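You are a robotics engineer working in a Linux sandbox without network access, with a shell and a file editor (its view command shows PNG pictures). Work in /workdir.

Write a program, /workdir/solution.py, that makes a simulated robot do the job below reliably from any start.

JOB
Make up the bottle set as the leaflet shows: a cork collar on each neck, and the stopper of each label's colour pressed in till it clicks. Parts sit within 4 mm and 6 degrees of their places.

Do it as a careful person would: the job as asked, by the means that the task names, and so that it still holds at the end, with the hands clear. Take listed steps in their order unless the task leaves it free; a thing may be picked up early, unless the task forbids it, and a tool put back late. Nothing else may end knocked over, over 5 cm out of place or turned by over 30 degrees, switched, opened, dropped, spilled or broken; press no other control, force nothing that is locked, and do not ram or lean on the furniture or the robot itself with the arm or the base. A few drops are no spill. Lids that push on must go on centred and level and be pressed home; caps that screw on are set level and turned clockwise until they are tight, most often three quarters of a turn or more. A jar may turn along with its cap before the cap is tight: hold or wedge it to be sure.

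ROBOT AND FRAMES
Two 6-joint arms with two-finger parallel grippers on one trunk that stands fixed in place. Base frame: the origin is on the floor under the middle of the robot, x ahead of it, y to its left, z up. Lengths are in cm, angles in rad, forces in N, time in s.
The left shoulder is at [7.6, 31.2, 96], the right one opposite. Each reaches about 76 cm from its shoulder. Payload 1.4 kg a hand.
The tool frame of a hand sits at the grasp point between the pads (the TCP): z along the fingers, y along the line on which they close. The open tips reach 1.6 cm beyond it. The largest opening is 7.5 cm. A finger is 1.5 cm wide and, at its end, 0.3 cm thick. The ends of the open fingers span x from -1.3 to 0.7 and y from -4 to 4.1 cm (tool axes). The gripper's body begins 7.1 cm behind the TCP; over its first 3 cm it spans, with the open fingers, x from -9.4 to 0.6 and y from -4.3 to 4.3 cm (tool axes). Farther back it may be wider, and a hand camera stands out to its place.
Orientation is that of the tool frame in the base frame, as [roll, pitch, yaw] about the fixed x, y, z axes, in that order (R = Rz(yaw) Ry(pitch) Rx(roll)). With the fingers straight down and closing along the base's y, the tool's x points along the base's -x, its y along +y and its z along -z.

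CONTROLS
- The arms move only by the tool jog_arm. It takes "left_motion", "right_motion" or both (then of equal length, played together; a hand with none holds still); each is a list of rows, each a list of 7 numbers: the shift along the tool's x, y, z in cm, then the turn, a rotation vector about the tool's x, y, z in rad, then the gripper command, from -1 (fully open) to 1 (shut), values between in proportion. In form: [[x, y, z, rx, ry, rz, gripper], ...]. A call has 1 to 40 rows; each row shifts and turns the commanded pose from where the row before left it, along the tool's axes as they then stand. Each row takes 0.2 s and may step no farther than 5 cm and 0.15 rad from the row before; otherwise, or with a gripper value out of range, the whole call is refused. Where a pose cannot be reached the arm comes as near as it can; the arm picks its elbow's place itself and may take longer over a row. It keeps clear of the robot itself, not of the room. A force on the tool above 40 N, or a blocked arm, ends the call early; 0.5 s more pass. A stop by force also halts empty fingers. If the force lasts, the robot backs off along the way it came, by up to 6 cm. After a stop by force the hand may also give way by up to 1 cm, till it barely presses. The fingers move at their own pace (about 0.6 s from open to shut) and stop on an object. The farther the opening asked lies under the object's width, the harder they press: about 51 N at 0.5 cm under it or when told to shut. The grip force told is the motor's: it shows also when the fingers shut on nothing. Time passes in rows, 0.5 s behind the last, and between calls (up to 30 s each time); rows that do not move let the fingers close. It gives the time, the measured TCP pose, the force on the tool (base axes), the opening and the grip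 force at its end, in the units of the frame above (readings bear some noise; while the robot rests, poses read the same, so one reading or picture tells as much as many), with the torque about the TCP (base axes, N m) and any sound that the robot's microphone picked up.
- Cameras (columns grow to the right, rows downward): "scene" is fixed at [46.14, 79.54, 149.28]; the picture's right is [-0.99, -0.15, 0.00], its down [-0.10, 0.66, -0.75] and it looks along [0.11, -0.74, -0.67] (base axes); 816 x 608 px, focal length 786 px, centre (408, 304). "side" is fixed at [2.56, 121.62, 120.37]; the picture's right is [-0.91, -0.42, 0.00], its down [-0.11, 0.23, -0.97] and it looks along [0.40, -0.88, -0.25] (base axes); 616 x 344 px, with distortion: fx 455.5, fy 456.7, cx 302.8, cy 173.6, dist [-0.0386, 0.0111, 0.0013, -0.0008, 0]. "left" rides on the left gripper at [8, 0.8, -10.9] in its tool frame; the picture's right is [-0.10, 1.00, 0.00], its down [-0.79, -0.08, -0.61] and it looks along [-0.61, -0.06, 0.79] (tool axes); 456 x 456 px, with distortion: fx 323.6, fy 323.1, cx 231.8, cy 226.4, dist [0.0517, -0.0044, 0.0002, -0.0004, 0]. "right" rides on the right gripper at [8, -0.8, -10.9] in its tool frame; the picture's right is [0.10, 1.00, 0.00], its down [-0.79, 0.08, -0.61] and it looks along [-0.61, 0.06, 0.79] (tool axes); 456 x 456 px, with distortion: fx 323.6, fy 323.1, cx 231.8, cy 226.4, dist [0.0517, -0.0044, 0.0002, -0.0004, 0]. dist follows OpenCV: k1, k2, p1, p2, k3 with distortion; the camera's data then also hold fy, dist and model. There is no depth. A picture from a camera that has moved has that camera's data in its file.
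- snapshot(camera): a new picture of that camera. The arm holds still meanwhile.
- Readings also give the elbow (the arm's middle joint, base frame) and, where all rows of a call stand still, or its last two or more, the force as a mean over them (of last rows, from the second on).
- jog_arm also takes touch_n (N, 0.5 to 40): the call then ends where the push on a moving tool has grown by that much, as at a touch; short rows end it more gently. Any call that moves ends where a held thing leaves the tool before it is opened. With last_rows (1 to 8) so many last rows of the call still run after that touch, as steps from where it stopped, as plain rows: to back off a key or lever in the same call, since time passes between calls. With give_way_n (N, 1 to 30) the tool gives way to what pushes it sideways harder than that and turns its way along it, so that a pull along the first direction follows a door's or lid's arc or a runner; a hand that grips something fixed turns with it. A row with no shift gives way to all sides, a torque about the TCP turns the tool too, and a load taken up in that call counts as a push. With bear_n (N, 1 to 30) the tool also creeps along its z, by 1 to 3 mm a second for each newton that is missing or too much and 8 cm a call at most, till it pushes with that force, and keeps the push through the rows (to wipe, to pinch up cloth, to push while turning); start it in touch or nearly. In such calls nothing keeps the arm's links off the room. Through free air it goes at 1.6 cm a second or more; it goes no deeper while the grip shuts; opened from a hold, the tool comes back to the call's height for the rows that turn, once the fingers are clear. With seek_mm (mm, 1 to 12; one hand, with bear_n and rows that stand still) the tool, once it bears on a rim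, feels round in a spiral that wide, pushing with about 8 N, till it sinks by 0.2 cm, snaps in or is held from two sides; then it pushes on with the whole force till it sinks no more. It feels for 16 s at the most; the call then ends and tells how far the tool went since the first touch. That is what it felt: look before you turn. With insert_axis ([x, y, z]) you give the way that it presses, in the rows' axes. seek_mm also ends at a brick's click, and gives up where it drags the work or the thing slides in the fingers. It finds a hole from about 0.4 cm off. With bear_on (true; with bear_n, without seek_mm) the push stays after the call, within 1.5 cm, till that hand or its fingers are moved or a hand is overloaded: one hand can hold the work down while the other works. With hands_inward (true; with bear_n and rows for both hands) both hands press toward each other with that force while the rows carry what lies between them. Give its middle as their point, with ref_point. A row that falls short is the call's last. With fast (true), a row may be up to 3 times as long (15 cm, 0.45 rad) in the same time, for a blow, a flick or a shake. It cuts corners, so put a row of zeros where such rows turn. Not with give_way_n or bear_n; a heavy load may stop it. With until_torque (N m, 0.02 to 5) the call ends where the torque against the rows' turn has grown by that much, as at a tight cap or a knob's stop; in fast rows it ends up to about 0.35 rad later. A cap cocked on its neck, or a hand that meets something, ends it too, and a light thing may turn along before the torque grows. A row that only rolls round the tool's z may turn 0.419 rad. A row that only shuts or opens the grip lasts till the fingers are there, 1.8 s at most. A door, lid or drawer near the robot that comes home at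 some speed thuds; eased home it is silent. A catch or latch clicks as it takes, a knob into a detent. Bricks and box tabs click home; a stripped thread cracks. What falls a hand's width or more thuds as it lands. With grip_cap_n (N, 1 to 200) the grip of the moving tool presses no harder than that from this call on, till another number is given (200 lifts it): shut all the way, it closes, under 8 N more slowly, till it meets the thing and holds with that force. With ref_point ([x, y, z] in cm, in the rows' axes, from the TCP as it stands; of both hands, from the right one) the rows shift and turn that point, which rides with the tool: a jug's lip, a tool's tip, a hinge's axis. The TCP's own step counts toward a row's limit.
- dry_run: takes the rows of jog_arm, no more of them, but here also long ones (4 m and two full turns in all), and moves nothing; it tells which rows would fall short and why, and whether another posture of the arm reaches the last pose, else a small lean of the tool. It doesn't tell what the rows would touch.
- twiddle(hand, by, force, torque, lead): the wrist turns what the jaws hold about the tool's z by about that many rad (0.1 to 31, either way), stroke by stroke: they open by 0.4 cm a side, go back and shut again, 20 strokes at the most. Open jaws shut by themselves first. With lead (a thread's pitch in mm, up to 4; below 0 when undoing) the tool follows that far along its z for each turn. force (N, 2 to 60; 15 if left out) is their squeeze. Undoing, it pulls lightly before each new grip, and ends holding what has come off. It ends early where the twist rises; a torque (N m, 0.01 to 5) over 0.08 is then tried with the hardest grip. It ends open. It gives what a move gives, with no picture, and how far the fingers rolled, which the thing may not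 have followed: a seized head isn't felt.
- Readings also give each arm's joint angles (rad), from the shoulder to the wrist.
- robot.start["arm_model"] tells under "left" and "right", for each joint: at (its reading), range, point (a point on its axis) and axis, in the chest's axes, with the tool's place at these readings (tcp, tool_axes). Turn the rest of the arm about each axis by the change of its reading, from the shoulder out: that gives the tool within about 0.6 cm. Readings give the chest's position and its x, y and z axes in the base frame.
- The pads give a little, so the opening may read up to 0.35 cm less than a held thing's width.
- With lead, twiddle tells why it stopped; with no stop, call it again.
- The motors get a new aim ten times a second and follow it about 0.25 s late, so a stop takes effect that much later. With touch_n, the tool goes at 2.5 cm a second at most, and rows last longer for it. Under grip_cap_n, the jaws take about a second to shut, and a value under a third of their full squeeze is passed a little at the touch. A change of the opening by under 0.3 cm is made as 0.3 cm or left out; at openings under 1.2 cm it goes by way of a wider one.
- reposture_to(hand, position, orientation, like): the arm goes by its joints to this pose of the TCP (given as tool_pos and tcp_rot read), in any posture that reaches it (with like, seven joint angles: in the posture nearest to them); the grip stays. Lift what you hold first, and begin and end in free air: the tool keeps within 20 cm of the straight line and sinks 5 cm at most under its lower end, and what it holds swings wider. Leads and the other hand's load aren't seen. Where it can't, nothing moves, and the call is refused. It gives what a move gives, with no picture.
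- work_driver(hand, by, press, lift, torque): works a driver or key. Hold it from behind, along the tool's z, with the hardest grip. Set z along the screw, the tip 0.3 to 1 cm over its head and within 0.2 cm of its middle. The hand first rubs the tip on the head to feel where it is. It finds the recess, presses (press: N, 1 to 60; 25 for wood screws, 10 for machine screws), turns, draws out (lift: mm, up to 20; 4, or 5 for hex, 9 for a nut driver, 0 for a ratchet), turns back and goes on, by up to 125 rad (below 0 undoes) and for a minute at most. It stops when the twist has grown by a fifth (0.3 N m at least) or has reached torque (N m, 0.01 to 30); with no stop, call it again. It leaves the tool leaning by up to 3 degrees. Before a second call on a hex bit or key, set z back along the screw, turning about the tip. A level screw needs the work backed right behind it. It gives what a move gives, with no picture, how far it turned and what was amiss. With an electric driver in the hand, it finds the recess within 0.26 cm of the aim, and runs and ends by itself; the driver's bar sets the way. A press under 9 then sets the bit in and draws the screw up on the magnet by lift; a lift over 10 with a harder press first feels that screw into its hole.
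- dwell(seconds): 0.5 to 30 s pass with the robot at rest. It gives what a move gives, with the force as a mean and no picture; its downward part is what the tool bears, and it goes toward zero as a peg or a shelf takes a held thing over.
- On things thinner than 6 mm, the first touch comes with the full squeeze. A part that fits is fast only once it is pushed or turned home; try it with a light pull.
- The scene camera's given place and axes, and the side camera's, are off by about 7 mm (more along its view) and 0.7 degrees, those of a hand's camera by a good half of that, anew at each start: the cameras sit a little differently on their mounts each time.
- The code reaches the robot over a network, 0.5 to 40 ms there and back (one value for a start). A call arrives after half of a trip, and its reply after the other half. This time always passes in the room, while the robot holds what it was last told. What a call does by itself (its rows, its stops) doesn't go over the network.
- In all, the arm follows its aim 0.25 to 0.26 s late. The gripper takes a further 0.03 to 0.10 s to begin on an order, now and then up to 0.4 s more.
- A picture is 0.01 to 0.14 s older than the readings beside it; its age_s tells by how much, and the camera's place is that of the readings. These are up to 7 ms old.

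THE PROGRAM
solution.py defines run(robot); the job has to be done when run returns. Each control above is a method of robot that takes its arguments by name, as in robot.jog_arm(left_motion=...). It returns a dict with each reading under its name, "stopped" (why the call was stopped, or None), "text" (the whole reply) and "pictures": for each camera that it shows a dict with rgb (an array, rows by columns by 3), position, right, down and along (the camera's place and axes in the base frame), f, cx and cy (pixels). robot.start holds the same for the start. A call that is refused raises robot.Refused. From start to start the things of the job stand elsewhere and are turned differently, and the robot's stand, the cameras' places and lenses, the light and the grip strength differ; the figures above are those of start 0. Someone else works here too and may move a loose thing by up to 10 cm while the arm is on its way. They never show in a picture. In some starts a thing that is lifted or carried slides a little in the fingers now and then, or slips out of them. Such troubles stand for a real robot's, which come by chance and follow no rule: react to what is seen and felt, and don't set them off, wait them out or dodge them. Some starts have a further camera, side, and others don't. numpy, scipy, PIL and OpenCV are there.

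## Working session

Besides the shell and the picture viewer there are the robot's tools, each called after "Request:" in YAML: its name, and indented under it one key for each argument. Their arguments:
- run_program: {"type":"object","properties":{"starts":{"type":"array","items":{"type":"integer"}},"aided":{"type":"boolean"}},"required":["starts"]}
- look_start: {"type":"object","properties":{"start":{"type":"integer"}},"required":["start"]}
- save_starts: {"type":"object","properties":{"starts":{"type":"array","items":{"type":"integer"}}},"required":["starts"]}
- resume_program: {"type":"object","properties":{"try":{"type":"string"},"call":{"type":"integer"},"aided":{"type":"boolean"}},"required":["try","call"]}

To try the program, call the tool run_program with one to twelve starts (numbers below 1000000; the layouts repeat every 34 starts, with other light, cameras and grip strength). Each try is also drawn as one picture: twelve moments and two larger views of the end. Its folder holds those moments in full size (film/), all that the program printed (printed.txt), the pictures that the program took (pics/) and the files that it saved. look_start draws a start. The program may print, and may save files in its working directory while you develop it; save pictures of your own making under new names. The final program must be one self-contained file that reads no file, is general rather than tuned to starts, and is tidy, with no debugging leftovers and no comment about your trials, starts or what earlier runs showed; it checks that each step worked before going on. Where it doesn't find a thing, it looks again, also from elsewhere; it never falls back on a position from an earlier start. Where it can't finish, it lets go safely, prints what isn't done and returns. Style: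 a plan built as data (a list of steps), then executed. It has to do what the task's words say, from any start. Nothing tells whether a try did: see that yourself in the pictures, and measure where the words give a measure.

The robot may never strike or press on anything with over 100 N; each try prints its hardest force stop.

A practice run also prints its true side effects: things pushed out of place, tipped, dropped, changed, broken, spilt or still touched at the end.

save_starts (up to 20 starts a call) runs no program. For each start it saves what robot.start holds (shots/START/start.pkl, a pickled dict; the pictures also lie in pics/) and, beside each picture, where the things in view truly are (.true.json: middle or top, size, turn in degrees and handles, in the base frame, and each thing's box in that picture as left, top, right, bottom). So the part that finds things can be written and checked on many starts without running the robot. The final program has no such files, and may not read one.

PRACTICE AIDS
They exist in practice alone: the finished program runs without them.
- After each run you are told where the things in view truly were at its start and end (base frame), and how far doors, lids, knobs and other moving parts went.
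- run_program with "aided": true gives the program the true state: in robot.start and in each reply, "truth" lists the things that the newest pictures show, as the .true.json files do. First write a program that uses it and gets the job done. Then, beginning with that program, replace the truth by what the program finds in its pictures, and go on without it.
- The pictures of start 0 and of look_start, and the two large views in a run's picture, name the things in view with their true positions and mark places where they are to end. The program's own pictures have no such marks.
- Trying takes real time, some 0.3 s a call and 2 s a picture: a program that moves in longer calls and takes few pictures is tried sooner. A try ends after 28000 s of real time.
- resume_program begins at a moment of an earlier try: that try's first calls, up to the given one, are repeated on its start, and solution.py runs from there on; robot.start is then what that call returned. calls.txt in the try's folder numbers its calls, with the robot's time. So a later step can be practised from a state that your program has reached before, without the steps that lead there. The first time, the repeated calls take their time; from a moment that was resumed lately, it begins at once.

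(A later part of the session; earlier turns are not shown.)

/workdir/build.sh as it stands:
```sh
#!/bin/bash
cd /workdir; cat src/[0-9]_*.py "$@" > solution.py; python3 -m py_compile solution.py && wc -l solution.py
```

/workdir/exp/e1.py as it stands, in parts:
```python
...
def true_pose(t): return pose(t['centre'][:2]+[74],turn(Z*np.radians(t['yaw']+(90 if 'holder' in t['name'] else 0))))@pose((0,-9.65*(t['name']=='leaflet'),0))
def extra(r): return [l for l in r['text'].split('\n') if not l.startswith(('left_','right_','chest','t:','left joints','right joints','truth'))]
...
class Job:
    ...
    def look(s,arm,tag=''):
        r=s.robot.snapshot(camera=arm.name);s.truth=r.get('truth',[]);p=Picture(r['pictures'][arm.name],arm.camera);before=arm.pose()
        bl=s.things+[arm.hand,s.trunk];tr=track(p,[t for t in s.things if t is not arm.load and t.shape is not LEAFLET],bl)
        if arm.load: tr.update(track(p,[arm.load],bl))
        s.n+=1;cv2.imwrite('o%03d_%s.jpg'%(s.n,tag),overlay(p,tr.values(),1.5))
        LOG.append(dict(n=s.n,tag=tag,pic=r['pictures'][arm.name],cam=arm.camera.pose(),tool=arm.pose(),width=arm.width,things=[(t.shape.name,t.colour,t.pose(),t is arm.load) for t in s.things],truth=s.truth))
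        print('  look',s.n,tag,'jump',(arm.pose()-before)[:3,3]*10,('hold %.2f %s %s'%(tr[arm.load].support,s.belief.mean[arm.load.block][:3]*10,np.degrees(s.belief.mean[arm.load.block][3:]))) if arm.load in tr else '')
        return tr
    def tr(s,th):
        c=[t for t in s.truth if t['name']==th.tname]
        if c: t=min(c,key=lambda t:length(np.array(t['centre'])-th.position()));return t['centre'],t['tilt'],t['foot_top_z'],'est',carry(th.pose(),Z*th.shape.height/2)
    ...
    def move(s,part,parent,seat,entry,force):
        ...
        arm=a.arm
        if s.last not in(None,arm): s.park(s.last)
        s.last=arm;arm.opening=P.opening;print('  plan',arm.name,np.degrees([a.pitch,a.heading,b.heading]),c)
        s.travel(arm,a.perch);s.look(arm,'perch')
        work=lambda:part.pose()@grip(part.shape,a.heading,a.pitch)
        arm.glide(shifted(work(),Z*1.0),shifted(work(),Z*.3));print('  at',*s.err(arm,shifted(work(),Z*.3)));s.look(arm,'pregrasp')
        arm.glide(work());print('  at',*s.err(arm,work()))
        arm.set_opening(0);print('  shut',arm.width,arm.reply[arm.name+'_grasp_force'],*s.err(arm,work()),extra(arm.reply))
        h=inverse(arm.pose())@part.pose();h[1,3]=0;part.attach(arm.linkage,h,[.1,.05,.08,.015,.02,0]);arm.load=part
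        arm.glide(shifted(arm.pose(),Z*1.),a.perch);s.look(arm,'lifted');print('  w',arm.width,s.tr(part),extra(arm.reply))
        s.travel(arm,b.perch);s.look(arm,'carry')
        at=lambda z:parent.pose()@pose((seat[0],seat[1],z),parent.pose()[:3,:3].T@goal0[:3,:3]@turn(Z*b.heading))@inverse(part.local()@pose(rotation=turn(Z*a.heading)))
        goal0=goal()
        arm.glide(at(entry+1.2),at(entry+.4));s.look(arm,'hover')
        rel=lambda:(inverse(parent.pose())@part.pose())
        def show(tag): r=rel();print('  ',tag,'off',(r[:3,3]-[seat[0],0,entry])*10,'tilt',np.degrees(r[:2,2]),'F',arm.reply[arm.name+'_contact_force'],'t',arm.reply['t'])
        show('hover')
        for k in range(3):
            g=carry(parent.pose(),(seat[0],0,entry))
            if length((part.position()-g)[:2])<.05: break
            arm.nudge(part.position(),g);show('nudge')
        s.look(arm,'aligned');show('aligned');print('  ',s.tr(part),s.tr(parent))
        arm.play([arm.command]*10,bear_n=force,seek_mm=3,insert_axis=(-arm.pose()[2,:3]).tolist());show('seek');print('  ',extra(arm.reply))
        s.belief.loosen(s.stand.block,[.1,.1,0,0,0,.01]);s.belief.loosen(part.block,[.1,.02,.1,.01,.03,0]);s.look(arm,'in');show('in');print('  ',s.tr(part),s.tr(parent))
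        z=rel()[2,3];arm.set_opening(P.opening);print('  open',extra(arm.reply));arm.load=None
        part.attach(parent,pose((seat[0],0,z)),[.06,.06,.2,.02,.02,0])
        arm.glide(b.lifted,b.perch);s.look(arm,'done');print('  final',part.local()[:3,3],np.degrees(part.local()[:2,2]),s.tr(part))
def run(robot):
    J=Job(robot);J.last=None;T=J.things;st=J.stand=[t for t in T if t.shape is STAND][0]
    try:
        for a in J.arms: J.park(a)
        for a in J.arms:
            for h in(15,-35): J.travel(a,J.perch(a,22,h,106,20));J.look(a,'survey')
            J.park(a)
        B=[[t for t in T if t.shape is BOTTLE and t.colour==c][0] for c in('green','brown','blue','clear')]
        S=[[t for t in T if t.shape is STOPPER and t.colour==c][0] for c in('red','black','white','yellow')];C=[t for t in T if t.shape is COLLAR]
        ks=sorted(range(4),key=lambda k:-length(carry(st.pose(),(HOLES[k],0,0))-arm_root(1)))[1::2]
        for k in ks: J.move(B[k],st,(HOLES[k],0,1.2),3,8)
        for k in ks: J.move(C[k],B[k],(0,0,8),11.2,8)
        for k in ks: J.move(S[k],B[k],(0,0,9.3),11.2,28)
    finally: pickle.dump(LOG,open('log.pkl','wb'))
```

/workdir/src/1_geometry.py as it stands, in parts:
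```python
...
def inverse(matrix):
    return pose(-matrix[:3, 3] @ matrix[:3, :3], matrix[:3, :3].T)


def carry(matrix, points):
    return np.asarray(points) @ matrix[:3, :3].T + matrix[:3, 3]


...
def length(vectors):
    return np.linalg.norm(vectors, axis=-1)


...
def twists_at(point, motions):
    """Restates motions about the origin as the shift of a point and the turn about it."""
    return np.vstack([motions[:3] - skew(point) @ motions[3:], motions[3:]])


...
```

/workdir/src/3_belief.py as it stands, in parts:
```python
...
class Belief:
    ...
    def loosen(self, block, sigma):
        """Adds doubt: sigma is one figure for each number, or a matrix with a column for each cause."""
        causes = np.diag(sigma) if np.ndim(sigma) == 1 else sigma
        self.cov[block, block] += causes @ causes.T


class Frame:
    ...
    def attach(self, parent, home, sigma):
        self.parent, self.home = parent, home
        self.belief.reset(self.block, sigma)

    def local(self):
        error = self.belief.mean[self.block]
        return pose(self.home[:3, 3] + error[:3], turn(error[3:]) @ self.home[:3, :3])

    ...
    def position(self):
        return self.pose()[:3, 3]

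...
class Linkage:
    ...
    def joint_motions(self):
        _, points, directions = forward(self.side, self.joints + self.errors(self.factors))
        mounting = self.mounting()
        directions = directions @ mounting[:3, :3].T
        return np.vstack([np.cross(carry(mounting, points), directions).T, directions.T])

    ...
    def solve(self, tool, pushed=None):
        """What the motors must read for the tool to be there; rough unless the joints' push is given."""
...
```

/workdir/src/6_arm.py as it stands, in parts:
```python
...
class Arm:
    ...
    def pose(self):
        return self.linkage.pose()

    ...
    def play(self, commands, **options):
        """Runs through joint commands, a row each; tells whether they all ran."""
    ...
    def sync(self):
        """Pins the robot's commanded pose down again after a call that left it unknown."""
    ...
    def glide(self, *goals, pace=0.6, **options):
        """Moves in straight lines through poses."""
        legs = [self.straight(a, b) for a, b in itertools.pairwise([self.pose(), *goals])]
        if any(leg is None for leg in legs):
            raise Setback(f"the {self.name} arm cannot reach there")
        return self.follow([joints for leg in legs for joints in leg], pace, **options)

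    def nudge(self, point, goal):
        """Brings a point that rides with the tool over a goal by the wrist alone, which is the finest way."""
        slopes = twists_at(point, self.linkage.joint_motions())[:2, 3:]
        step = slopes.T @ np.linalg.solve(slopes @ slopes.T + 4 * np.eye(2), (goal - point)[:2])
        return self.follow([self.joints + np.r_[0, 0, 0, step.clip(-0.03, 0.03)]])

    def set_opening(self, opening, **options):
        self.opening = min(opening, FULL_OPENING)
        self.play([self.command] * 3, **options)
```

```bash
cd /workdir && python3 - <<'E'
s=open('src/6_arm.py').read()
a=s.index('    def nudge(');b=s.index('    def set_opening')
s=s[:a]+'''    def crossing(self, point, goal):
        """How far a point in the tool's frame misses a goal if the shoulder alone lowers it, and the slopes of that."""
        point = carry(self.pose(), point)
        slopes = twists_at(point, self.linkage.joint_motions())[:3]
        flatten = np.c_[np.eye(2), -slopes[:2, 1] / slopes[2, 1]]
        return flatten @ (point - goal), flatten @ slopes

    def line_up(self, point, goal, tolerance=0.05, tries=8):
        """Trims the first joint and the wrist, each with a short run-up, till the point would come down on the goal."""
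        trim = np.zeros(6)
        for _ in range(tries):
            miss, slopes = self.crossing(point, goal)
            steps = np.zeros(6)
            steps[[0, 3]] = np.linalg.solve(slopes[:, [0, 3]], -miss)
            chosen = np.abs(steps) * length(slopes.T) > tolerance
            if not chosen.any():
                break
            wanted = self.joints + steps.clip(-0.04, 0.04)
            self.direction[chosen] = 1
            run_up = np.where(chosen, wanted + self.lead[0] - 0.012, self.command)
            arrival = np.where(chosen, wanted + self.lead[2] + trim, self.command)
            if not self.play([run_up, run_up, (run_up + arrival) / 2, arrival, arrival]):
                break
            trim += 0.6 * chosen * (wanted - self.joints)
        return length(self.crossing(point, goal)[0])

    def sink(self, point, height):
        """Lowers a point in the tool's frame to a height by the shoulder alone, while friction holds the other joints."""
        point = carry(self.pose(), point)
        step = (height - point[2]) / twists_at(point, self.linkage.joint_motions())[2, 1]
        start = self.joints + 0.7 * self.lead[[0, 2]].mean(0) + 0.3 * (self.command - self.joints)
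        start[1], self.direction[1] = self.joints[1] + self.lead[2, 1], 1
        return self.play([start + np.eye(6)[1] * step * share for share in (0, 0.25, 0.5, 0.75, 1, 1)])

'''+s[b:]
open('src/6_arm.py','w').write(s)
e=open('exp/e1.py').read()
a=e.index("        for k in range(3):\n            g=carry");b=e.index("        z=rel()[2,3]")
e=e[:a]+'''        rng=np.random.default_rng(int(arm.joints[0]*1e5)%1000)
        for k,r in enumerate([.05,.1,.15,.2,.25,.3,.35,.4,.1,.2,.3,.15,.25,0,0,0,0,0]):
            ang=rng.uniform(0,6.28);g=lambda:carry(parent.pose(),(seat[0],0,entry))
            off=r*np.array([np.cos(ang),np.sin(ang),0]);t0=arm.reply['t']
            arm.line_up(part.local()[:3,3],g()+off);m=arm.crossing(part.local()[:3,3],g())[0];h=part.position()[2]-g()[2];t1=arm.reply['t'];q0=arm.joints
            arm.sink(part.local()[:3,3],g()[2]-.8);d=part.position()-g();m2=arm.crossing(part.local()[:3,3],g())[0]
            print('T',part.shape.name,'r',r,'miss',m*10,'%.1f'%(length(m)*10),'h %.1f'%(h*10),'dt %.1f'%(t1-t0),'-> d',d*10,'m2',m2*10,'dq',(arm.joints-q0)*1e3,'F',arm.reply[arm.name+'_contact_force'],extra(arm.reply))
            if r==0 and d[2]<-.35: break
            arm.glide(at(entry+1.2),at(entry+.6));s.belief.loosen(parent.block,[.05,.05,0,.003,.003,0] if parent.shape is BOTTLE else [.03,.03,0,0,0,.003]);s.belief.loosen(part.block,[.03,.005,.03,.003,.01,0]);s.look(arm,'hover')
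        def log(tag): show(tag);print('     cmd-q',(arm.command-arm.joints)*1e3,'JtF',twists_at(arm.pose()[:3,3],arm.linkage.joint_motions()).T@np.r_[np.array(arm.reply[arm.name+'_contact_force'])/100,arm.reply[arm.name+'_torque']],extra(arm.reply))
        arm.glide(at(seat[2]-.2),pace=.3);log('glide')
        if part.shape is not COLLAR:
          q0=arm.joints.copy();c0=arm.command.copy();tq=-twists_at(part.position(),arm.linkage.joint_motions())[2]/100
          for F in((2,4,6) if part.shape is BOTTLE else (2,4,6,9,12,16,20,25)):
            c=c0+tq*F/np.array([80,80,80,20,15,15]);ok=arm.play(list(np.linspace(arm.command,c,4)[1:])+[c,c]);log('F%d'%F)
            if not ok or 'snap' in arm.reply['text'] or arm.reply[arm.name+'_contact_force'][2]>32: break
          arm.sync()
        s.belief.loosen(s.stand.block,[.1,.1,0,0,0,.01]);s.belief.loosen(part.block,[.1,.02,.1,.01,.03,0]);s.look(arm,'in');show('in');print('  ',s.tr(part),s.tr(parent))
'''+e[b:]
e=e.replace("arm.glide(at(entry+1.2),at(entry+.4));s.look(arm,'hover')\n        rel","arm.glide(at(entry+1.6),at(entry+.6));s.look(arm,'hover')\n        rel")
e=e.replace("[1::2]","[1:2]").replace("(HOLES[k],0,1.2)","(HOLES[k],0,.8)").replace("(0,0,8),11.2","(0,0,7.8),11.2")
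e=e.replace("        bl=s.things+","""        for t in s.truth:
            c=[x for x in s.things if x.tname==t['name'] and x.parent is None]
            if c and len(c)==len([x for x in s.things if x.tname==t['name']]) and t['foot_top_z'][0]<74.2:
                x=min(c,key=lambda x:length(true_pose(t)[:2,3]-x.position()[:2]))
                if length(true_pose(t)[:2,3]-x.position()[:2])>2: print('MOVED',x.name);x.attach(None,true_pose(t),[.1,.1,0,0,0,.01*(x.shape in(STAND,HOLDER))])
        bl=s.things+""")
e=e.replace("        h=inverse(arm.pose())@part","        assert arm.width>2\n        h=inverse(arm.pose())@part").replace("    finally: pickle","    except AssertionError: print('lost')\n    finally: pickle")
e=e.replace("        print('  look',","        if tag!='hover': print('  look',")
open('exp/e2.py','w').write(e)
E
./build.sh exp/e2.py
```

```text
980 solution.py
```

Request:
run_program:
  starts: [11,4]
  aided: true

```text
start 11: the program ran to its end; ended at 580 s after 416 calls; force stops 0; side effects: none; picture: runs/011_start11/film.png
truly, at the start (base frame, cm): bottle stand middle [43.7, 20.4, 75.5], turned -88.0 degrees; green trial bottle middle [32.2, 35.5, 79.6], turned -21.0 degrees; cork neck collar middle [32.1, 4.8, 74.6], turned -8.0 degrees; brown trial bottle middle [55.3, 34.4, 79.6], turned -48.0 degrees; cork neck collar middle [40.0, -10.9, 74.6], turned -157.0 degrees; blue trial bottle middle [38.3, 53.3, 79.6], turned -25.0 degrees; cork neck collar middle [28.8, -14.4, 74.6], turned -3.0 degrees; clear trial bottle middle [32.1, 20.9, 79.6], turned 133.0 degrees; cork neck collar middle [57.6, 13.6, 74.6], turned 34.0 degrees; red trial stopper middle [51.9, 5.8, 75.7], turned 178.0 degrees; black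 trial stopper middle [54.9, 20.6, 75.7], turned 150.0 degrees; white trial stopper middle [27.5, 28.2, 75.7], turned 171.0 degrees; yellow trial stopper middle [53.4, -13.7, 75.7], turned 103.0 degrees; stopper holder middle [40.0, -3.5, 75.2], turned -90.0 degrees
truly, at the end (base frame, cm): bottle stand middle [43.8, 20.4, 75.5], turned -88.0 degrees; green trial bottle middle [32.2, 35.5, 79.6], turned -21.0 degrees; cork neck collar middle [32.1, 4.8, 74.6], turned -8.0 degrees; brown trial bottle middle [55.3, 34.4, 79.6], turned -48.0 degrees; cork neck collar middle [40.0, -10.9, 74.6], turned -157.0 degrees; blue trial bottle middle [43.9, 16.6, 80.4], turned -76.0 degrees; cork neck collar middle [44.0, 16.7, 83.3], turned 44.0 degrees; clear trial bottle middle [32.1, 20.9, 79.6], turned 133.0 degrees; cork neck collar middle [57.6, 13.6, 74.6], turned 34.0 degrees; red trial stopper middle [51.9, 5.8, 75.7], turned 178.0 degrees; black trial stopper middle [54.9, 20.6, 75.7], turned 150.0 degrees; white trial stopper middle [43.9, 16.6, 85.8], turned -134.0 degrees; yellow trial stopper middle [53.4, -13.7, 75.7], turned 103.0 degrees; stopper holder middle [40.0, -3.5, 75.2], turned -90.0 degrees; leaflet middle [76.3, 14.0, 87.3], turned -86.0 degrees
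.0, 2.6, 3.2] []
T stopper r 0.1 miss [0.9 1. ] 1.3 h 2.8 dt 8.0 -> d [-0.91  0.57 -6.38] m2 [ 0.7  -0.07] dq [ 1.24 27.5  -1.52  1.09  0.64  1.42] F [-1.8, 0.7, 0.9] []
T stopper r 0.2 miss [ 0.03 -1.63] 1.6 h 2.3 dt 12.7 -> d [-2.38 -2.27 -6.55] m2 [-0.74 -2.96] dq [ 1.68 25.08  0.5   0.4  -0.79 -0.08] F [-2.7, 1.6, -0.3] []
T stopper r 0.3 miss [-2.45  1.46] 2.9 h 0.2 dt 12.7 -> d [-2.7   1.66 -1.15] m2 [-2.42  1.55] dq [-0.52  7.01 -1.55  1.44 -1.7  -1.38] F [-6.7, 3.7, 1.3] []
T stopper r 0.15 miss [1.13 0.36] 1.2 h 2.1 dt 9.5 -> d [ 1.05  1.08 -1.07] m2 [1.3  0.98] dq [-0.26 11.13 -0.74  0.63  0.57 -0.13] F [-4.9, 2.3, 3.4] []
T stopper r 0.25 miss [ 2.38 -0.19] 2.4 h 1.3 dt 6.5 -> d [ 2.13 -0.18 -0.98] m2 [ 2.37 -0.27] dq [-0.78  8.35 -0.05 -0.32 -0.44 -0.67] F [-2.7, 0.8, 2.7] []
T stopper r 0 miss [ 1.35 -0.85] 1.6 h 1.8 dt 12.7 -> d [-1.03 -0.52 -8.58] m2 [ 1.18 -1.4 ] dq [-0.24 29.75 -0.29  0.51 -1.76 -0.01] F [-4.9, 2.5, -0.1] []
   glide off [  1.77  -0.73 -18.36] tilt [0.7  0.05] F [6.0, -1.6, 3.2] t 568.9
     cmd-q [ -0.57 -21.9   29.97 -25.6   -1.05   3.68] JtF [-0.19 -1.57 -2.7  -1.47  0.12 -0.07] []
   F2 off [  1.32  -0.73 -18.75] tilt [ 0.5  -0.06] F [3.4, -1.2, 4.6] t 570.5
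     cmd-q [  0.82  -9.29  29.99 -16.36   0.66   3.01] JtF [-0.   -1.87 -2.23 -0.85  0.01 -0.03] []
   F4 off [  1.19  -0.62 -18.62] tilt [ 0.38 -0.4 ] F [5.8, -1.5, 7.5] t 572.0
     cmd-q [ 1.07  3.96 27.65 -4.43  0.6   3.18] JtF [-0.27 -3.15 -3.78 -1.52  0.11 -0.  ] []
   F6 off [  1.35  -0.87 -18.9 ] tilt [ 0.41 -0.31] F [2.2, -0.3, 7.3] t 573.6
     cmd-q [ 0.78 11.81 35.29 -3.1   0.56  2.78] JtF [-0.17 -2.77 -2.51 -0.59  0.07 -0.06] []
   F9 off [  2.14  -1.04 -19.2 ] tilt [ 0.41 -0.33] F [3.5, -1.1, 10.2] t 575.1
     cmd-q [-0.35 25.33 45.04  1.84  0.18  1.53] JtF [-0.08 -4.   -3.78 -1.04  0.05 -0.03] []
   F12 off [  2.16  -1.82 -20.47] tilt [ 0.33 -0.12] F [1.5, 0.1, 11.9] t 576.7
     cmd-q [ 0.06 37.89 52.45  7.19  2.38  1.73] JtF [-0.22 -4.32 -3.36 -0.4  -0.03 -0.06] ['heard: snap']
  look 63 in jump [1.03 0.92 0.9 ] hold 0.74 [ 2.49  0.18 -2.  ] [-0.77  2.67  0.  ]
   in off [  0.04  -1.94 -18.56] tilt [0.67 0.8 ] F [1.5, 0.1, 11.9] t 576.7
   ([43.9, 16.6, 85.8], 1, [84.1, 87.6], 'est', array([43.65, 16.66, 85.95])) ([43.9, 16.6, 80.4], 0, [74.8, 86.0], 'est', array([43.84, 16.66, 80.51]))
  open []
  look 64 done jump [0.37 0.35 0.13] 
  final [-0.02 -0.1   9.4 ] [1.16 1.27] ([43.9, 16.6, 85.8], 0, [84.1, 87.5], 'est', array([43.77, 16.68, 86.01]))

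start 4: the program ran to its end; ended at 631 s after 455 calls; force stops 1, the hardest at 152 N; side effects: none; picture: runs/011_start4/film.png
truly, at the start (base frame, cm): bottle stand middle [40.1, -6.3, 75.5], turned 3.0 degrees; green trial bottle middle [41.3, 42.5, 79.6], turned 167.0 degrees; cork neck collar middle [27.1, -31.3, 74.6], turned -57.0 degrees; brown trial bottle middle [25.4, 21.5, 79.6], turned 28.0 degrees; cork neck collar middle [31.9, -15.7, 74.6], turned 123.0 degrees; blue trial bottle middle [47.0, 2.7, 79.6], turned -21.0 degrees; cork neck collar middle [39.8, -16.4, 74.6], turned 151.0 degrees; clear trial bottle middle [43.3, 30.4, 79.6], turned 153.0 degrees; cork neck collar middle [40.0, -33.3, 74.6], turned 116.0 degrees; red trial stopper middle [37.4, 6.7, 75.7], turned 99.0 degrees; black trial stopper middle [51.4, -40.5, 75.7], turned 41.0 degrees; white trial stopper middle [28.1, -44.7, 75.7], turned 22.0 degrees; yellow trial stopper middle [64.7, -27.8, 75.7], turned 177.0 degrees; stopper holder middle [40.0, -23.5, 75.2], turned -90.0 degrees; leaflet middle [68.8, 6.4, 87.3], turned -92.0 degrees
truly, at the end (base frame, cm): bottle stand middle [39.3, -5.6, 75.5], turned 5.0 degrees; green trial bottle middle [41.3, 42.5, 79.6], turned 167.0 degrees; cork neck collar middle [27.1, -31.3, 74.6], turned -57.0 degrees; brown trial bottle middle [25.4, 21.5, 79.6], turned 28.0 degrees; cork neck collar middle [31.9, -15.7, 74.6], turned 123.0 degrees; blue trial bottle middle [43.2, -5.3, 80.4], turned -32.0 degrees; cork neck collar middle [43.1, -5.3, 83.3], turned 109.0 degrees; clear trial bottle middle [43.3, 30.4, 79.6], turned 153.0 degrees; cork neck collar middle [40.0, -33.3, 74.6], turned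 116.0 degrees; red trial stopper middle [37.4, 6.7, 75.7], turned 99.0 degrees; black trial stopper middle [51.4, -40.5, 75.7], turned 41.0 degrees; white trial stopper middle [46.5, 9.6, 75.7], turned 142.0 degrees; yellow trial stopper middle [64.7, -27.8, 75.7], turned 177.0 degrees; stopper holder middle [40.0, -23.5, 75.2], turned -90.0 degrees; leaflet middle [68.8, 6.4, 87.3], turned -92.0 degrees
2  2.21 -2.19  2.44  1.24 -1.24] F [0.0, -0.1, 1.1] []
T stopper r 0 miss [ 0.64 -0.18] 0.7 h 0.9 dt 3.3 -> d [-1.42 -1.45 -1.26] m2 [-1.18 -1.28] dq [0.3  2.07 8.09 0.52 1.35 0.71] F [0.2, 0.5, 1.6] []
   glide off [-4.44 -2.72 -1.05] tilt [-0.35 -0.66] F [3.6, 3.0, 13.0] t 615.1
     cmd-q [ 10.65  62.61  20.91 -55.77  17.81  13.68] JtF [ 0.24 -5.68 -4.46 -1.08 -0.07  0.02] []
   F2 off [-4.59 -2.67 -1.27] tilt [-0.63 -0.43] F [-0.6, -0.7, 14.1] t 616.7
     cmd-q [  7.97  76.78  20.5  -49.24  11.99  13.12] JtF [-0.16 -5.81 -3.29  0.22  0.07 -0.05] []
   F4 off [-4.49 -2.79 -1.67] tilt [-0.63 -0.43] F [-2.5, -1.3, 14.4] t 618.2
     cmd-q [  8.38  87.04  25.9  -47.19  12.22  13.46] JtF [ 0.11 -5.8  -2.84  0.7   0.02 -0.1 ] []
   F6 off [-4.49 -2.94 -1.86] tilt [-0.66 -0.33] F [-0.5, -3.0, 16.5] t 619.8
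     cmd-q [  7.96  97.24  32.3  -46.59  10.37  12.97] JtF [-0.97 -6.76 -3.6   0.47  0.43 -0.24] []
   F9 off [-4.71 -3.24 -2.25] tilt [-0.66 -0.32] F [2.0, 0.1, 20.2] t 621.3
     cmd-q [  8.42 114.38  38.32 -43.16  10.86  14.3 ] JtF [-0.5  -8.51 -5.52 -0.41  0.25 -0.08] []
   F12 off [-4.71 -3.5  -2.74] tilt [-0.68 -0.21] F [0.1, -0.9, 21.7] t 622.8
     cmd-q [  8.24 129.97  46.59 -40.97   9.14  14.02] JtF [-0.44 -9.05 -5.38  0.05  0.26 -0.1 ] []
   F16 off [-5.55 -3.91 -4.06] tilt [-0.47 -0.11] F [-1.6, -1.7, 25.6] t 624.4
     cmd-q [  8.42 149.62  56.84 -39.55   9.56  13.88] JtF [ -0.36 -10.6   -5.88   0.46   0.24  -0.09] []
   F20 off [-7.12 -4.72 -8.59] tilt [-0.11  0.32] F [0.5, 0.1, 30.0] t 625.9
     cmd-q [  7.02 164.8   61.85 -33.58   6.25  13.98] JtF [ -0.19 -12.6   -7.68  -0.16   0.19  -0.07] []
   F25 off [-7.35 -5.44 -9.91] tilt [0.09 0.48] F [0.8, 0.9, 32.6] t 627.5
     cmd-q [  8.05 187.68  78.78 -33.48   5.61  12.67] JtF [  0.08 -13.77  -8.53  -0.34   0.24  -0.13] []
  look 69 in jump [0.16 0.15 0.11] hold 0.50 [ 1.89  0.3  -2.45] [-1.03 -1.47  0.  ]
   in off [-5.91 -4.09 -9.36] tilt [-2.83 -0.75] F [0.8, 0.9, 32.6] t 627.5
   ([42.8, -5.6, 87.7], 1, [86.0, 89.4], 'est', array([42.29, -5.87, 86.93])) ([43.1, -5.3, 80.4], 0, [74.8, 86.0], 'est', array([42.97, -5.42, 80.57]))
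  open ['stops so far: 1, the hardest at 152 N', 'stopped in row 1 (right hand): the force on the tool passed its limit at 152 N (the readings are from after the stop); the commanded pose is now the measured one']
  look 70 done jump [-0.17 -0.48  0.03] 
  final [ 0.    0.   10.26] [0. 0.] ([46.5, 9.6, 75.7], 180, [74.0, 77.4], 'est', array([42.97, -5.33, 86.93]))
```

```bash
cd /workdir && for s in 11 4; do echo == $s; grep -E "^T |MOVED|plan|off" runs/011_start$s/printed.txt | sed -e 's/  */ /g' -e 's/m2 \[[^]]*\]//' -e 's/\[\]//' | cut -c1-175; done
```

```text
== 11
 plan left [15. 60. 72.] 0.0027109128431016148
 hover off [-2.88 -1.12 4.5 ] tilt [0.34 0.37] F [0.7, -1.7, 2.2] t 41.6
T bottle r 0.05 miss [ 1.26 -0.33] 1.3 h 2.1 dt 12.7 -> d [ 1.66 -0.8 1.09]  dq [ 0.31 0.54 3.14 -3.63 2.09 0.3 ] F [-3.4, 2.1, 4.7] 
T bottle r 0.1 miss [-5.38 -0.07] 5.4 h 2.2 dt 12.6 -> d [-3.54 0.94 -6.55]  dq [ -1.56 23.16 1.05 -17.02 5.91 0.49] F [-2.5, 0.7, 1.1] 
T bottle r 0.15 miss [-1.16 0.49] 1.3 h -3.8 dt 0.0 -> d [-3.01 1.5 -4.09]  dq [-0.15 3.63 -0.31 -0.3 0.88 -0.12] F [-0.5, 0.3, 1.8] 
T bottle r 0.2 miss [-1.67 -0.73] 1.8 h -3.9 dt 6.4 -> d [-3.12 0.02 -5.23]  dq [-0.73 6.57 -1.93 -1.54 2.22 1.25] F [-1.4, 0.0, 1.0] 
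T bottle r 0.25 miss [-0.95 -1.52] 1.8 h -1.9 dt 12.6 -> d [-3.02 -0.28 -5.29]  dq [-1.82 9.27 3.01 -4.32 -0.42 -0.73] F [-2.8, 1.8, 0.8] 
T bottle r 0.3 miss [-2.64 -1.09] 2.9 h -0.6 dt 12.7 -> d [-3.83 0.36 -5.36]  dq [-1.94 12.92 3.73 -7.65 1.23 -1.8 ] F [-1.7, 1.3, -0.2] 
T bottle r 0.35 miss [1.58 3.05] 3.4 h -3.3 dt 9.5 -> d [-0.92 3.56 -6.04]  dq [-0.28 9.66 0.59 -2.34 -3.31 -0.21] F [-1.6, -0.4, 1.1] 
T bottle r 0.4 miss [-4.57 -1.22] 4.7 h 2.5 dt 12.7 -> d [-3.62 0.57 -7.85]  dq [ -1.52 30.08 0.68 -14.73 6. -2.34] F [-5.1, 3.2, 0.3] 
T bottle r 0.1 miss [ 0.06 -0.65] 0.7 h -2.1 dt 12.6 -> d [-2.65 -0. -6.23]  dq [-0.35 13.19 0.75 -1.95 -0.45 -0.24] F [-0.8, 1.8, 1.2] 
T bottle r 0.2 miss [0.21 0.4 ] 0.5 h 0.8 dt 12.7 -> d [-1.87 0.52 -6.55]  dq [-0.55 20.84 1.89 -5.81 -2.62 -0.41] F [-2.8, 1.2, 0.3] 
T bottle r 0.3 miss [-2.53 0.52] 2.6 h -1.8 dt 12.6 -> d [-3.37 0.98 -6.88]  dq [-1.09 15.59 0.72 -9.27 0.06 0.92] F [-2.3, -0.2, 1.3] 
T bottle r 0.15 miss [-1.41 -0.11] 1.4 h -3.8 dt 6.7 -> d [-3.31 0.58 -6.78]  dq [-0.92 10.78 -0.22 -4.59 -0.4 -0.84] F [-2.2, 1.8, 1.9] 
T bottle r 0.25 miss [0.69 2.37] 2.5 h -3.7 dt 12.7 -> d [-2.33 2.44 -7.05]  dq [ 0.69 9.64 2.85 -5.56 -2.28 -0.25] F [-2.8, 0.8, 0.2] 
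T bottle r 0 miss [-0.22 -0.03] 0.2 h -5.8 dt 0.0 -> d [-3.17 0.81 -8.83]  dq [-0.35 9.96 1.14 -6.11 -0.23 -0.31] F [-2.8, 1.0, 0.1] 
 glide off [ -0.88 -3.09 -18.27] tilt [0.19 0.74] F [2.3, 0.1, 9.7] t 219.4
 F2 off [ -0.88 -3.09 -18.47] tilt [0.19 0.74] F [1.5, -0.6, 10.4] t 221.0
 F4 off [ -1.32 -3.06 -18.77] tilt [0.1 0.65] F [1.8, -0.4, 11.9] t 222.5
 F6 off [ -1.09 -3.15 -18.98] tilt [0.16 0.63] F [1.3, -0.2, 13.9] t 224.1
 in off [ -1.18 -2.51 -17.81] tilt [0.05 0.38] F [1.3, -0.2, 13.9] t 224.1
 plan left [ 15. -60. 72.] 0.5779541059097971
 hover off [1.01 0.28 5.74] tilt [-0.24 -0.2 ] F [0.7, -0.5, 2.8] t 245.1
T collar r 0.05 miss [-0.25 -0.24] 0.3 h 3.7 dt 6.5 -> d [-2.49 0.58 -8.42]  dq [-0.72 30.96 0.86 -0.86 -1.29 -0.41] F [-3.0, 2.5, 1.1] 
T collar r 0.1 miss [-0.45 0.2 ] 0.5 h 0.4 dt 0.0 -> d [-2.01 0.91 -5.96]  dq [-0.9 17.8 2.06 -0.83 -0.36 1.23] F [-2.9, 1.2, 2.1] 
T collar r 0.15 miss [-1.75 -0.62] 1.9 h 3.4 dt 9.6 -> d [-2.37 -0.27 -1.36]  dq [-1.37 13.47 2.29 -1.8 -2.29 0.73] F [-5.1, 2.3, 2.1] 
T collar r 0.2 miss [-1.63 1.39] 2.1 h -1.0 dt 12.6 -> d [-3.38 1.78 -7.81]  dq [ 0.02 18.6 -0.52 -1.08 -0.54 0.15] F [-3.2, 1.6, 1.7] 
T collar r 0.25 miss [ 0.61 -2.22] 2.3 h 2.4 dt 3.6 -> d [-2.1 -1.27 -6.89]  dq [ 0.65 26.47 0.47 3.14 1.19 0.89] F [-3.1, 1.6, -0.6] 
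T collar r 0.3 miss [2.87 1.05] 3.1 h 4.6 dt 9.5 -> d [ 0.11 1.07 -8.27]  dq [ 1.1 34.16 2.75 -1.88 -0.83 1.36] F [-2.3, 1.2, 0.7] 
T collar r 0.35 miss [ 3.24 -1.83] 3.7 h 3.2 dt 12.7 -> d [ 1.35 -1.2 -6.47]  dq [-0.4 28.65 -1.1 2.44 -1.06 -0.12] F [-2.0, 0.4, 0.4] 
T collar r 0.4 miss [0.92 4. ] 4.1 h 4.5 dt 3.3 -> d [ 1.53 2.81 -1.22]  dq [ 1.45 19.14 -2.15 -3.01 -0.6 -0.41] F [-6.4, 2.7, 2.8] 
T collar r 0.1 miss [ 1.14 -0.38] 1.2 h 3.7 dt 1.8 -> d [-0.83 -0.12 -6.46]  dq [ 0.3 26.75 3.5 -3.32 -1.36 -1.39] F [-3.4, 0.8, 0.9] 
T collar r 0.2 miss [-0.9 0. ] 0.9 h 1.4 dt 12.8 -> d [-2.38 0.57 -6.44]  dq [ 0.27 24.23 -1.35 1.12 0.61 -1.43] F [-3.5, 1.9, 0.9] 
T collar r 0.3 miss [ 1.53 -2.52] 2.9 h 2.9 dt 8.0 -> d [-0.36 -1.96 -5.61]  dq [ 0.64 22.62 2.85 -1.48 -0.26 -1.07] F [-2.2, 1.4, 1.2] 
T collar r 0.15 miss [-0.22 1.09] 1.1 h 3.2 dt 6.4 -> d [-1.79 1.18 -5.86]  dq [ 0.45 24.67 2.45 -3.07 -0.46 1.61] F [-2.9, 1.4, 1.0] 
T collar r 0.25 miss [ 2.57 -0.44] 2.6 h 2.5 dt 9.6 -> d [ 0.5 -0.61 -5.68]  dq [ 0.36 22.75 1.32 -0.13 -2.72 0.56] F [-2.0, 0.7, 0.9] 
T collar r 0 miss [-0.2 -0.13] 0.2 h 2.7 dt 4.9 -> d [-1.8 -0.1 -6.71]  dq [ 0.22 26.29 1.1 -2.5 -2.22 -1.53] F [-2.9, 2.2, 1.8] 
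 glide off [ 1.41 -0.12 -34.55] tilt [-0.37 -0.56] F [1.0, 0.4, 4.2] t 387.8
 in off [ 0.05 -0.82 -34.48] tilt [-0.38 -0.2 ] F [1.0, 0.4, 4.2] t 387.8
 plan left [ 15. 120. 72.] 0.40261547312767
 hover off [ 1.17 -0.87 5.98] tilt [0.08 0.42] F [-0.2, -0.7, 3.5] t 409.4
T stopper r 0.05 miss [-0.12 0.34] 0.4 h 3.1 dt 6.5 -> d [-2.09 0.25 -7.21]  dq [ 0.52 26.63 0.38 -1. -0.79 0.78] F [-3.4, 1.2, 0.0] 
T stopper r 0.1 miss [ 0.08 -1.28] 1.3 h 2.2 dt 8.0 -> d [-1.94 -1.54 -6.49]  dq [ 1.01 23.08 2.98 -3.02 -0.32 1.16] F [-1.8, 1.0, 0.5] 
T stopper r 0.15 miss [1.41 0.4 ] 1.5 h 3.3 dt 3.4 -> d [-0.58 0.53 -5.58]  dq [ 1.13 24.7 1.05 0.27 0.87 -0.55] F [-1.1, 1.0, 1.4] 
T stopper r 0.2 miss [-1.35 1.07] 1.7 h -1.0 dt 3.4 -> d [-2.69 1.18 -4.88]  dq [ 0.02 10.51 2.83 -3.33 -0.29 0.1 ] F [-1.7, 1.0, 1.3] 
T stopper r 0.25 miss [1.97 2.03] 2.8 h 3.1 dt 3.3 -> d [-0.55 1.82 -7.72]  dq [ 1.06 29.39 1.87 -1.23 -0.55 1.29] F [-4.6, 2.9, 1.6] 
T stopper r 0.3 miss [0.51 3.25] 3.3 h 1.1 dt 6.4 -> d [-1.29 3.37 -6.16]  dq [-0.17 19.93 2.18 -2.15 -1.64 0.02] F [-1.7, 0.6, 1.9] 
T stopper r 0.35 miss [ 0.41 -3.49] 3.5 h 0.6 dt 12.7 -> d [-0.33 -4.98 -0.66]  dq [ 2.08 6.11 -0.65 0.58 0.15 1.09] F [-5.1, 3.0, 3.4] 
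T stopper r 0.4 miss [ 4.95 -3.91] 6.3 h -0.1 dt 12.7 -> d [ 5.2 -4.74 -1.02]  dq [ 0.85 2.94 -0.58 -2.29 0.61 1.75] F [-7.0, 2.6, 3.2] 
T stopper r 0.1 miss [0.9 1. ] 1.3 h 2.8 dt 8.0 -> d [-0.91 0.57 -6.38]  dq [ 1.24 27.5 -1.52 1.09 0.64 1.42] F [-1.8, 0.7, 0.9] 
T stopper r 0.2 miss [ 0.03 -1.63] 1.6 h 2.3 dt 12.7 -> d [-2.38 -2.27 -6.55]  dq [ 1.68 25.08 0.5 0.4 -0.79 -0.08] F [-2.7, 1.6, -0.3] 
T stopper r 0.3 miss [-2.45 1.46] 2.9 h 0.2 dt 12.7 -> d [-2.7 1.66 -1.15]  dq [-0.52 7.01 -1.55 1.44 -1.7 -1.38] F [-6.7, 3.7, 1.3] 
T stopper r 0.15 miss [1.13 0.36] 1.2 h 2.1 dt 9.5 -> d [ 1.05 1.08 -1.07]  dq [-0.26 11.13 -0.74 0.63 0.57 -0.13] F [-4.9, 2.3, 3.4] 
T stopper r 0.25 miss [ 2.38 -0.19] 2.4 h 1.3 dt 6.5 -> d [ 2.13 -0.18 -0.98]  dq [-0.78 8.35 -0.05 -0.32 -0.44 -0.67] F [-2.7, 0.8, 2.7] 
T stopper r 0 miss [ 1.35 -0.85] 1.6 h 1.8 dt 12.7 -> d [-1.03 -0.52 -8.58]  dq [-0.24 29.75 -0.29 0.51 -1.76 -0.01] F [-4.9, 2.5, -0.1] 
 glide off [ 1.77 -0.73 -18.36] tilt [0.7 0.05] F [6.0, -1.6, 3.2] t 568.9
 F2 off [ 1.32 -0.73 -18.75] tilt [ 0.5 -0.06] F [3.4, -1.2, 4.6] t 570.5
 F4 off [ 1.19 -0.62 -18.62] tilt [ 0.38 -0.4 ] F [5.8, -1.5, 7.5] t 572.0
 F6 off [ 1.35 -0.87 -18.9 ] tilt [ 0.41 -0.31] F [2.2, -0.3, 7.3] t 573.6
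 F9 off [ 2.14 -1.04 -19.2 ] tilt [ 0.41 -0.33] F [3.5, -1.1, 10.2] t 575.1
 F12 off [ 2.16 -1.82 -20.47] tilt [ 0.33 -0.12] F [1.5, 0.1, 11.9] t 576.7
 in off [ 0.04 -1.94 -18.56] tilt [0.67 0.8 ] F [1.5, 0.1, 11.9] t 576.7
== 4
 plan left [ 20. -12. -48.] 0.05239112450229502
 hover off [-3.46 3.07 1.24] tilt [ 0.71 -0.58] F [-2.5, 2.0, 1.1] t 41.2
T bottle r 0.05 miss [0.09 0.76] 0.8 h -1.3 dt 7.9 -> d [-1.15 1.85 -2.46]  dq [-1.29 5.64 -6.1 6.46 -0.5 -0.13] F [-2.1, 1.1, 2.2] 
T bottle r 0.1 miss [-0.9 -0.36] 1.0 h 0.7 dt 12.6 -> d [-1.73 1.45 -6.51]  dq [-1.66 16.93 -1.86 -1. 1.24 0.61] F [-4.9, 5.5, 0.1] 
T bottle r 0.15 miss [0.16 0.37] 0.4 h -1.9 dt 12.5 -> d [-1.39 2.14 -6.98]  dq [-2.01 12.2 -0.59 -0.65 -0.74 0.24] F [-6.3, 6.6, -0.8] 
T bottle r 0.2 miss [-1.63 0.95] 1.9 h -4.8 dt 12.6 -> d [-2.87 2.87 -5.3 ]  dq [-0.9 1.84 1.06 -0.81 2.22 1.08] F [-4.1, 4.4, 0.3] 
T bottle r 0.25 miss [1.46 1.26] 1.9 h -3.9 dt 12.5 -> d [-0.83 2.69 -5.78]  dq [-0.91 5.96 -1.15 2.2 -2.07 -1.65] F [-3.9, 3.0, 0.1] 
T bottle r 0.3 miss [-0.31 2.71] 2.7 h -4.4 dt 10.9 -> d [-2.38 3.98 -8.24]  dq [-1.07 9.91 -0.46 -2.53 -1.45 0.07] F [-7.7, 6.9, -1.0] 
T bottle r 0.35 miss [-1.57 -1.92] 2.5 h -7.5 dt 12.6 -> d [-3.23 0.54 -8.03]  dq [-1.25 3.57 -1.31 -0.2 0.51 -1.15] F [-1.9, 2.5, 0.3] 
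T bottle r 0.4 miss [ 1.73 -2.5 ] 3.0 h -9.3 dt 12.6 -> d [-1.59 -0.45 -9.75]  dq [ 0.11 4.66 -3.28 2.73 1.78 0.19] F [-2.3, 2.9, 0.5] 
T bottle r 0.1 miss [-1.71 3.09] 3.5 h -11.9 dt 12.5 -> d [ -5.16 6.09 -11.75]  dq [-1.63 2.09 -1.52 0.29 -1.95 0.38] F [-3.0, 2.7, 0.0] 
T bottle r 0.2 miss [-1.84 1.34] 2.3 h -12.8 dt 7.9 -> d [ -6.01 4.78 -12.71]  dq [-1.39 2.51 -2.82 2.19 -2.24 -0.34] F [-5.7, 6.3, -0.9] 
T bottle r 0.3 miss [-2.59 -1.82] 3.2 h -11.0 dt 12.6 -> d [ -5.33 1.33 -10.74]  dq [-0.72 2.26 -1.64 0.6 2.72 -0.67] F [-6.0, 6.1, -1.0] 
T bottle r 0.15 miss [ 1.56 -0.55] 1.7 h -10.9 dt 3.3 -> d [ -2.27 1.32 -10.43]  dq [-0.23 0.6 0.6 -1.31 -2.06 -0.21] F [-2.6, 1.3, -0.1] 
T bottle r 0.25 miss [ 1.35 -0.59] 1.5 h -16.4 dt 12.5 -> d [ -3.52 4.46 -16.96]  dq [-0.81 2.67 -2.74 2.02 -1.37 -0.73] F [-5.1, 4.2, -2.0] 
T bottle r 0 miss [-1.11 1.04] 1.5 h -9.7 dt 12.6 -> d [-4.64 3.28 -9.89]  dq [ 0.06 0.96 2.43 -1.4 -0.11 0.09] F [-6.3, 6.5, -1.8] 
 glide off [ -3.4 4.18 -20.29] tilt [ 0.47 -1.04] F [3.2, -3.7, 7.3] t 238.6
 F2 off [ -3.95 3.81 -20.78] tilt [ 0.39 -0.96] F [-0.2, -1.1, 7.4] t 240.2
 F4 off [ -3.82 3.83 -21.08] tilt [ 0.39 -0.96] F [3.8, -4.5, 10.8] t 241.7
 F6 off [ -4.18 3.7 -21.38] tilt [ 0.39 -0.96] F [0.8, -1.3, 10.0] t 243.3
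 in off [ -2.29 0.94 -18.33] tilt [-0.63 -0.13] F [0.8, -1.3, 10.0] t 243.3
 plan right [ 15. -84. 24.] 0.740384278780668
 hover off [-0.43 2.84 7.84] tilt [ 0. -0.22] F [0.2, -0.1, 2.9] t 270.7
T collar r 0.05 miss [-0.11 0.5 ] 0.5 h 3.4 dt 11.0 -> d [-1.34 -0.11 -4.84]  dq [-0.6 20.85 -2.83 3.14 0.39 -1.31] F [-2.1, -1.6, 0.7] 
T collar r 0.1 miss [-0.02 1.1 ] 1.1 h -0.2 dt 3.2 -> d [-0.67 0.68 -3.41]  dq [-0.59 12.02 -5.18 4.27 1.26 -0.45] F [-2.5, -0.6, 0.7] 
T collar r 0.15 miss [ 1.73 -0.7 ] 1.9 h 0.4 dt 3.2 -> d [ 0.39 -1.07 -3.38]  dq [-0.25 11.33 -1.62 3.32 0.27 -0.1 ] F [-2.1, -1.7, 0.6] 
T collar r 0.2 miss [ 0.38 -2.38] 2.4 h 1.0 dt 6.3 -> d [ 0.17 -2.42 -4.26]  dq [-0.77 15.27 -2.01 -1.19 -1.05 -1.59] F [-3.3, -1.1, 1.3] 
T collar r 0.25 miss [-2.66 -0.63] 2.7 h 2.1 dt 7.9 -> d [-2.8 -0.87 -0.61]  dq [-1.06 7.59 0.88 -0.53 -0.23 1.01] F [-2.5, -2.1, 3.9] 
T collar r 0.3 miss [-3.12 -0.86] 3.2 h -0.6 dt 0.0 -> d [-2.35 -0.58 -0.88]  dq [ 1.1 -1.01 3.77 -6.7 0.03 -0.93] F [0.1, 0.1, 4.4] 
T collar r 0.35 miss [1.58 2.87] 3.3 h -0.2 dt 4.8 -> d [ 1.44 2.58 -1.84]  dq [-0.89 4.96 -2.03 1.17 0.59 -0.83] F [-0.4, -1.1, 3.4] 
T collar r 0.4 miss [3.67 2.54] 4.5 h 0.1 dt 4.8 -> d [ 2.38 2.43 -1.75]  dq [ 0.04 6.29 -1.21 3.9 -0.47 0.15] F [-3.6, -2.4, 2.0] 
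T collar r 0.1 miss [-0.06 -0.82] 0.8 h 1.7 dt 6.4 -> d [-1.44 -1.74 -3.65]  dq [-1.12 15.57 -2.65 5.1 -1.19 -0.9 ] F [-3.0, -1.8, 1.1] 
T collar r 0.2 miss [-1.92 0.1 ] 1.9 h 1.2 dt 8.0 -> d [-2.08 -0.75 -1.2 ]  dq [-1.27 8.5 -2.03 2.63 2.67 0.81] F [-2.8, -1.6, 2.7] 
T collar r 0.3 miss [-2.18 -3.26] 3.9 h 2.5 dt 12.5 -> d [-2.47 -3.83 -1.28]  dq [-1.63 12.48 -3.29 3.77 -0.62 0.51] F [-2.3, -1.6, 3.2] 
T collar r 0.15 miss [0.05 1.29] 1.3 h 1.6 dt 4.8 -> d [-0.56 0.47 -4.11]  dq [-0.83 12.07 1.91 -1.86 2.41 0.29] F [-1.6, -1.9, 1.2] 
T collar r 0.25 miss [-2.09 3.25] 3.9 h 0.7 dt 12.7 -> d [-2.35 2.93 -1.16]  dq [-0.83 8.02 -3.21 3.27 1.61 0.24] F [-0.5, -1.0, 2.7] 
T collar r 0 miss [0.54 0.02] 0.5 h 1.3 dt 4.8 -> d [-0.55 -1.36 -1.94]  dq [-2.24 7.73 -0.68 4.94 -0.64 -0.12] F [-1.1, -0.8, 2.7] 
T collar r 0 miss [0.52 0.11] 0.5 h 1.4 dt 3.2 -> d [-0.02 -1.09 -3.99]  dq [-2.23 13.59 1.09 -0.58 -1.18 -2.04] F [-1.7, -0.8, 0.5] 
 glide off [ -0.07 -0.14 -33.39] tilt [-0.1 -0.25] F [0.7, 0.6, 2.4] t 408.2
 in off [ -0.42 0.02 -32.47] tilt [ 0.04 -0.15] F [0.7, 0.6, 2.4] t 408.2
 plan right [ 10. -72. 12.] 0.13801825811249518
 hover off [-0.78 1.45 6.3 ] tilt [0.24 0.08] F [0.9, 0.9, 1.4] t 428.9
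T stopper r 0.05 miss [0.67 0.14] 0.7 h 2.2 dt 3.2 -> d [-1.19 -2.22 -1.91]  dq [-1.64 4.02 9.06 -0.18 1.7 -1.3 ] F [1.0, 0.5, 2.3] 
T stopper r 0.1 miss [-1.78 -1.41] 2.3 h 1.3 dt 12.6 -> d [-3.27 -2.25 -0.96]  dq [-0.62 2.79 7.62 -1.41 -1.5 -1.32] F [-0.4, -1.7, 3.6] 
T stopper r 0.15 miss [-0.88 1.98] 2.2 h -0.2 dt 12.5 -> d [-1.19 1.43 -2.49]  dq [-0.03 6.92 -2.67 1.66 2.33 -1.87] F [-1.3, -1.1, 0.9] 
T stopper r 0.2 miss [-1.34 -2.39] 2.7 h 2.1 dt 12.6 -> d [-2.2 -2.66 -2.43]  dq [ 0.53 13.39 -1.34 1.79 1.51 -0.09] F [-2.7, -2.4, 2.0] 
T stopper r 0.25 miss [-0.97 -2.22] 2.4 h 1.7 dt 9.5 -> d [-1.92 -2.17 -2.66]  dq [-0.14 11.3 1.56 -1.01 -2.07 0.26] F [-0.8, -0.6, 1.8] 
T stopper r 0.3 miss [ 3. -0.42] 3.0 h 1.1 dt 7.8 -> d [ 0.11 -1.42 -3.12]  dq [ 1.3 3.56 13.67 -3.44 1.75 1.74] F [-3.1, -1.6, 0.8] 
T stopper r 0.35 miss [-3.56 -1.26] 3.8 h -0.8 dt 4.8 -> d [-4.52 -1.82 -2.04]  dq [-0.15 2.61 0.45 1.31 0.93 -0.03] F [1.5, 0.5, 2.7] 
T stopper r 0.4 miss [-4.7 0.74] 4.8 h -0.1 dt 12.6 -> d [-5.02 0.17 -0.76]  dq [-1.44 3.64 -0.38 1.56 -1.18 0.73] F [1.1, 0.6, 5.2] 
T stopper r 0.1 miss [1.1 0.67] 1.3 h 5.4 dt 3.3 -> d [-1.19 -0.81 -2.63]  dq [-0.86 15.82 4.69 3.01 -1.3 -0.99] F [1.0, 0.1, 2.6] 
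T stopper r 0.2 miss [1.38 1.01] 1.7 h -0.3 dt 7.9 -> d [ 0.39 -0.63 -1.91]  dq [-1.19 2.75 4.9 0.13 2.08 0.06] F [0.2, -0.3, 1.9] 
T stopper r 0.3 miss [-1.68 2.8 ] 3.3 h -0.2 dt 4.8 -> d [-2.56 2.08 -0.86]  dq [-0.29 -1.42 5.18 -1.31 1.39 -0.22] F [1.4, 0.9, 4.3] 
T stopper r 0.15 miss [-1.78 0.66] 1.9 h -1.3 dt 7.9 -> d [-2.72 0.07 -2.57]  dq [-0.34 -2.12 8.83 -5.73 -0.3 -0.3 ] F [1.1, 0.5, 1.6] 
T stopper r 0.25 miss [-0.68 -2.34] 2.4 h -1.9 dt 3.3 -> d [-1.71 -2.4 -3.28]  dq [ 0.27 3.36 2.82 -2.29 -1.26 -1.58] F [-2.4, -2.2, -0.3] 
T stopper r 0 miss [0.13 0.06] 0.1 h 0.0 dt 4.8 -> d [-1.48 -0.52 -1.36]  dq [ 0.27 4.77 0.44 4.02 -0.64 -1.34] F [-0.2, 0.2, 2.5] 
T stopper r 0 miss [ 0.34 -0.32] 0.5 h 1.1 dt 3.2 -> d [-1.67 -0.49 -1.09]  dq [ 1.28 -0.48 9.28 -2.5 0.44 0.51] F [-0.5, -0.4, 1.9] 
T stopper r 0 miss [ 0.35 -0.24] 0.4 h 3.0 dt 4.9 -> d [-2.64 -1.96 -2.57]  dq [ 0.56 6.38 11.35 0.47 2.45 1.19] F [-1.8, -1.5, 1.1] 
T stopper r 0 miss [0.62 0.79] 1.0 h -1.6 dt 12.7 -> d [ 0.44 -0.19 -1.95]  dq [-1.32 2.21 -2.19 2.44 1.24 -1.24] F [0.0, -0.1, 1.1] 
T stopper r 0 miss [ 0.64 -0.18] 0.7 h 0.9 dt 3.3 -> d [-1.42 -1.45 -1.26]  dq [0.3 2.07 8.09 0.52 1.35 0.71] F [0.2, 0.5, 1.6] 
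 glide off [-4.44 -2.72 -1.05] tilt [-0.35 -0.66] F [3.6, 3.0, 13.0] t 615.1
 F2 off [-4.59 -2.67 -1.27] tilt [-0.63 -0.43] F [-0.6, -0.7, 14.1] t 616.7
 F4 off [-4.49 -2.79 -1.67] tilt [-0.63 -0.43] F [-2.5, -1.3, 14.4] t 618.2
 F6 off [-4.49 -2.94 -1.86] tilt [-0.66 -0.33] F [-0.5, -3.0, 16.5] t 619.8
 F9 off [-4.71 -3.24 -2.25] tilt [-0.66 -0.32] F [2.0, 0.1, 20.2] t 621.3
 F12 off [-4.71 -3.5 -2.74] tilt [-0.68 -0.21] F [0.1, -0.9, 21.7] t 622.8
 F16 off [-5.55 -3.91 -4.06] tilt [-0.47 -0.11] F [-1.6, -1.7, 25.6] t 624.4
 F20 off [-7.12 -4.72 -8.59] tilt [-0.11 0.32] F [0.5, 0.1, 30.0] t 625.9
 F25 off [-7.35 -5.44 -9.91] tilt [0.09 0.48] F [0.8, 0.9, 32.6] t 627.5
 in off [-5.91 -4.09 -9.36] tilt [-2.83 -0.75] F [0.8, 0.9, 32.6] t 627.5
```

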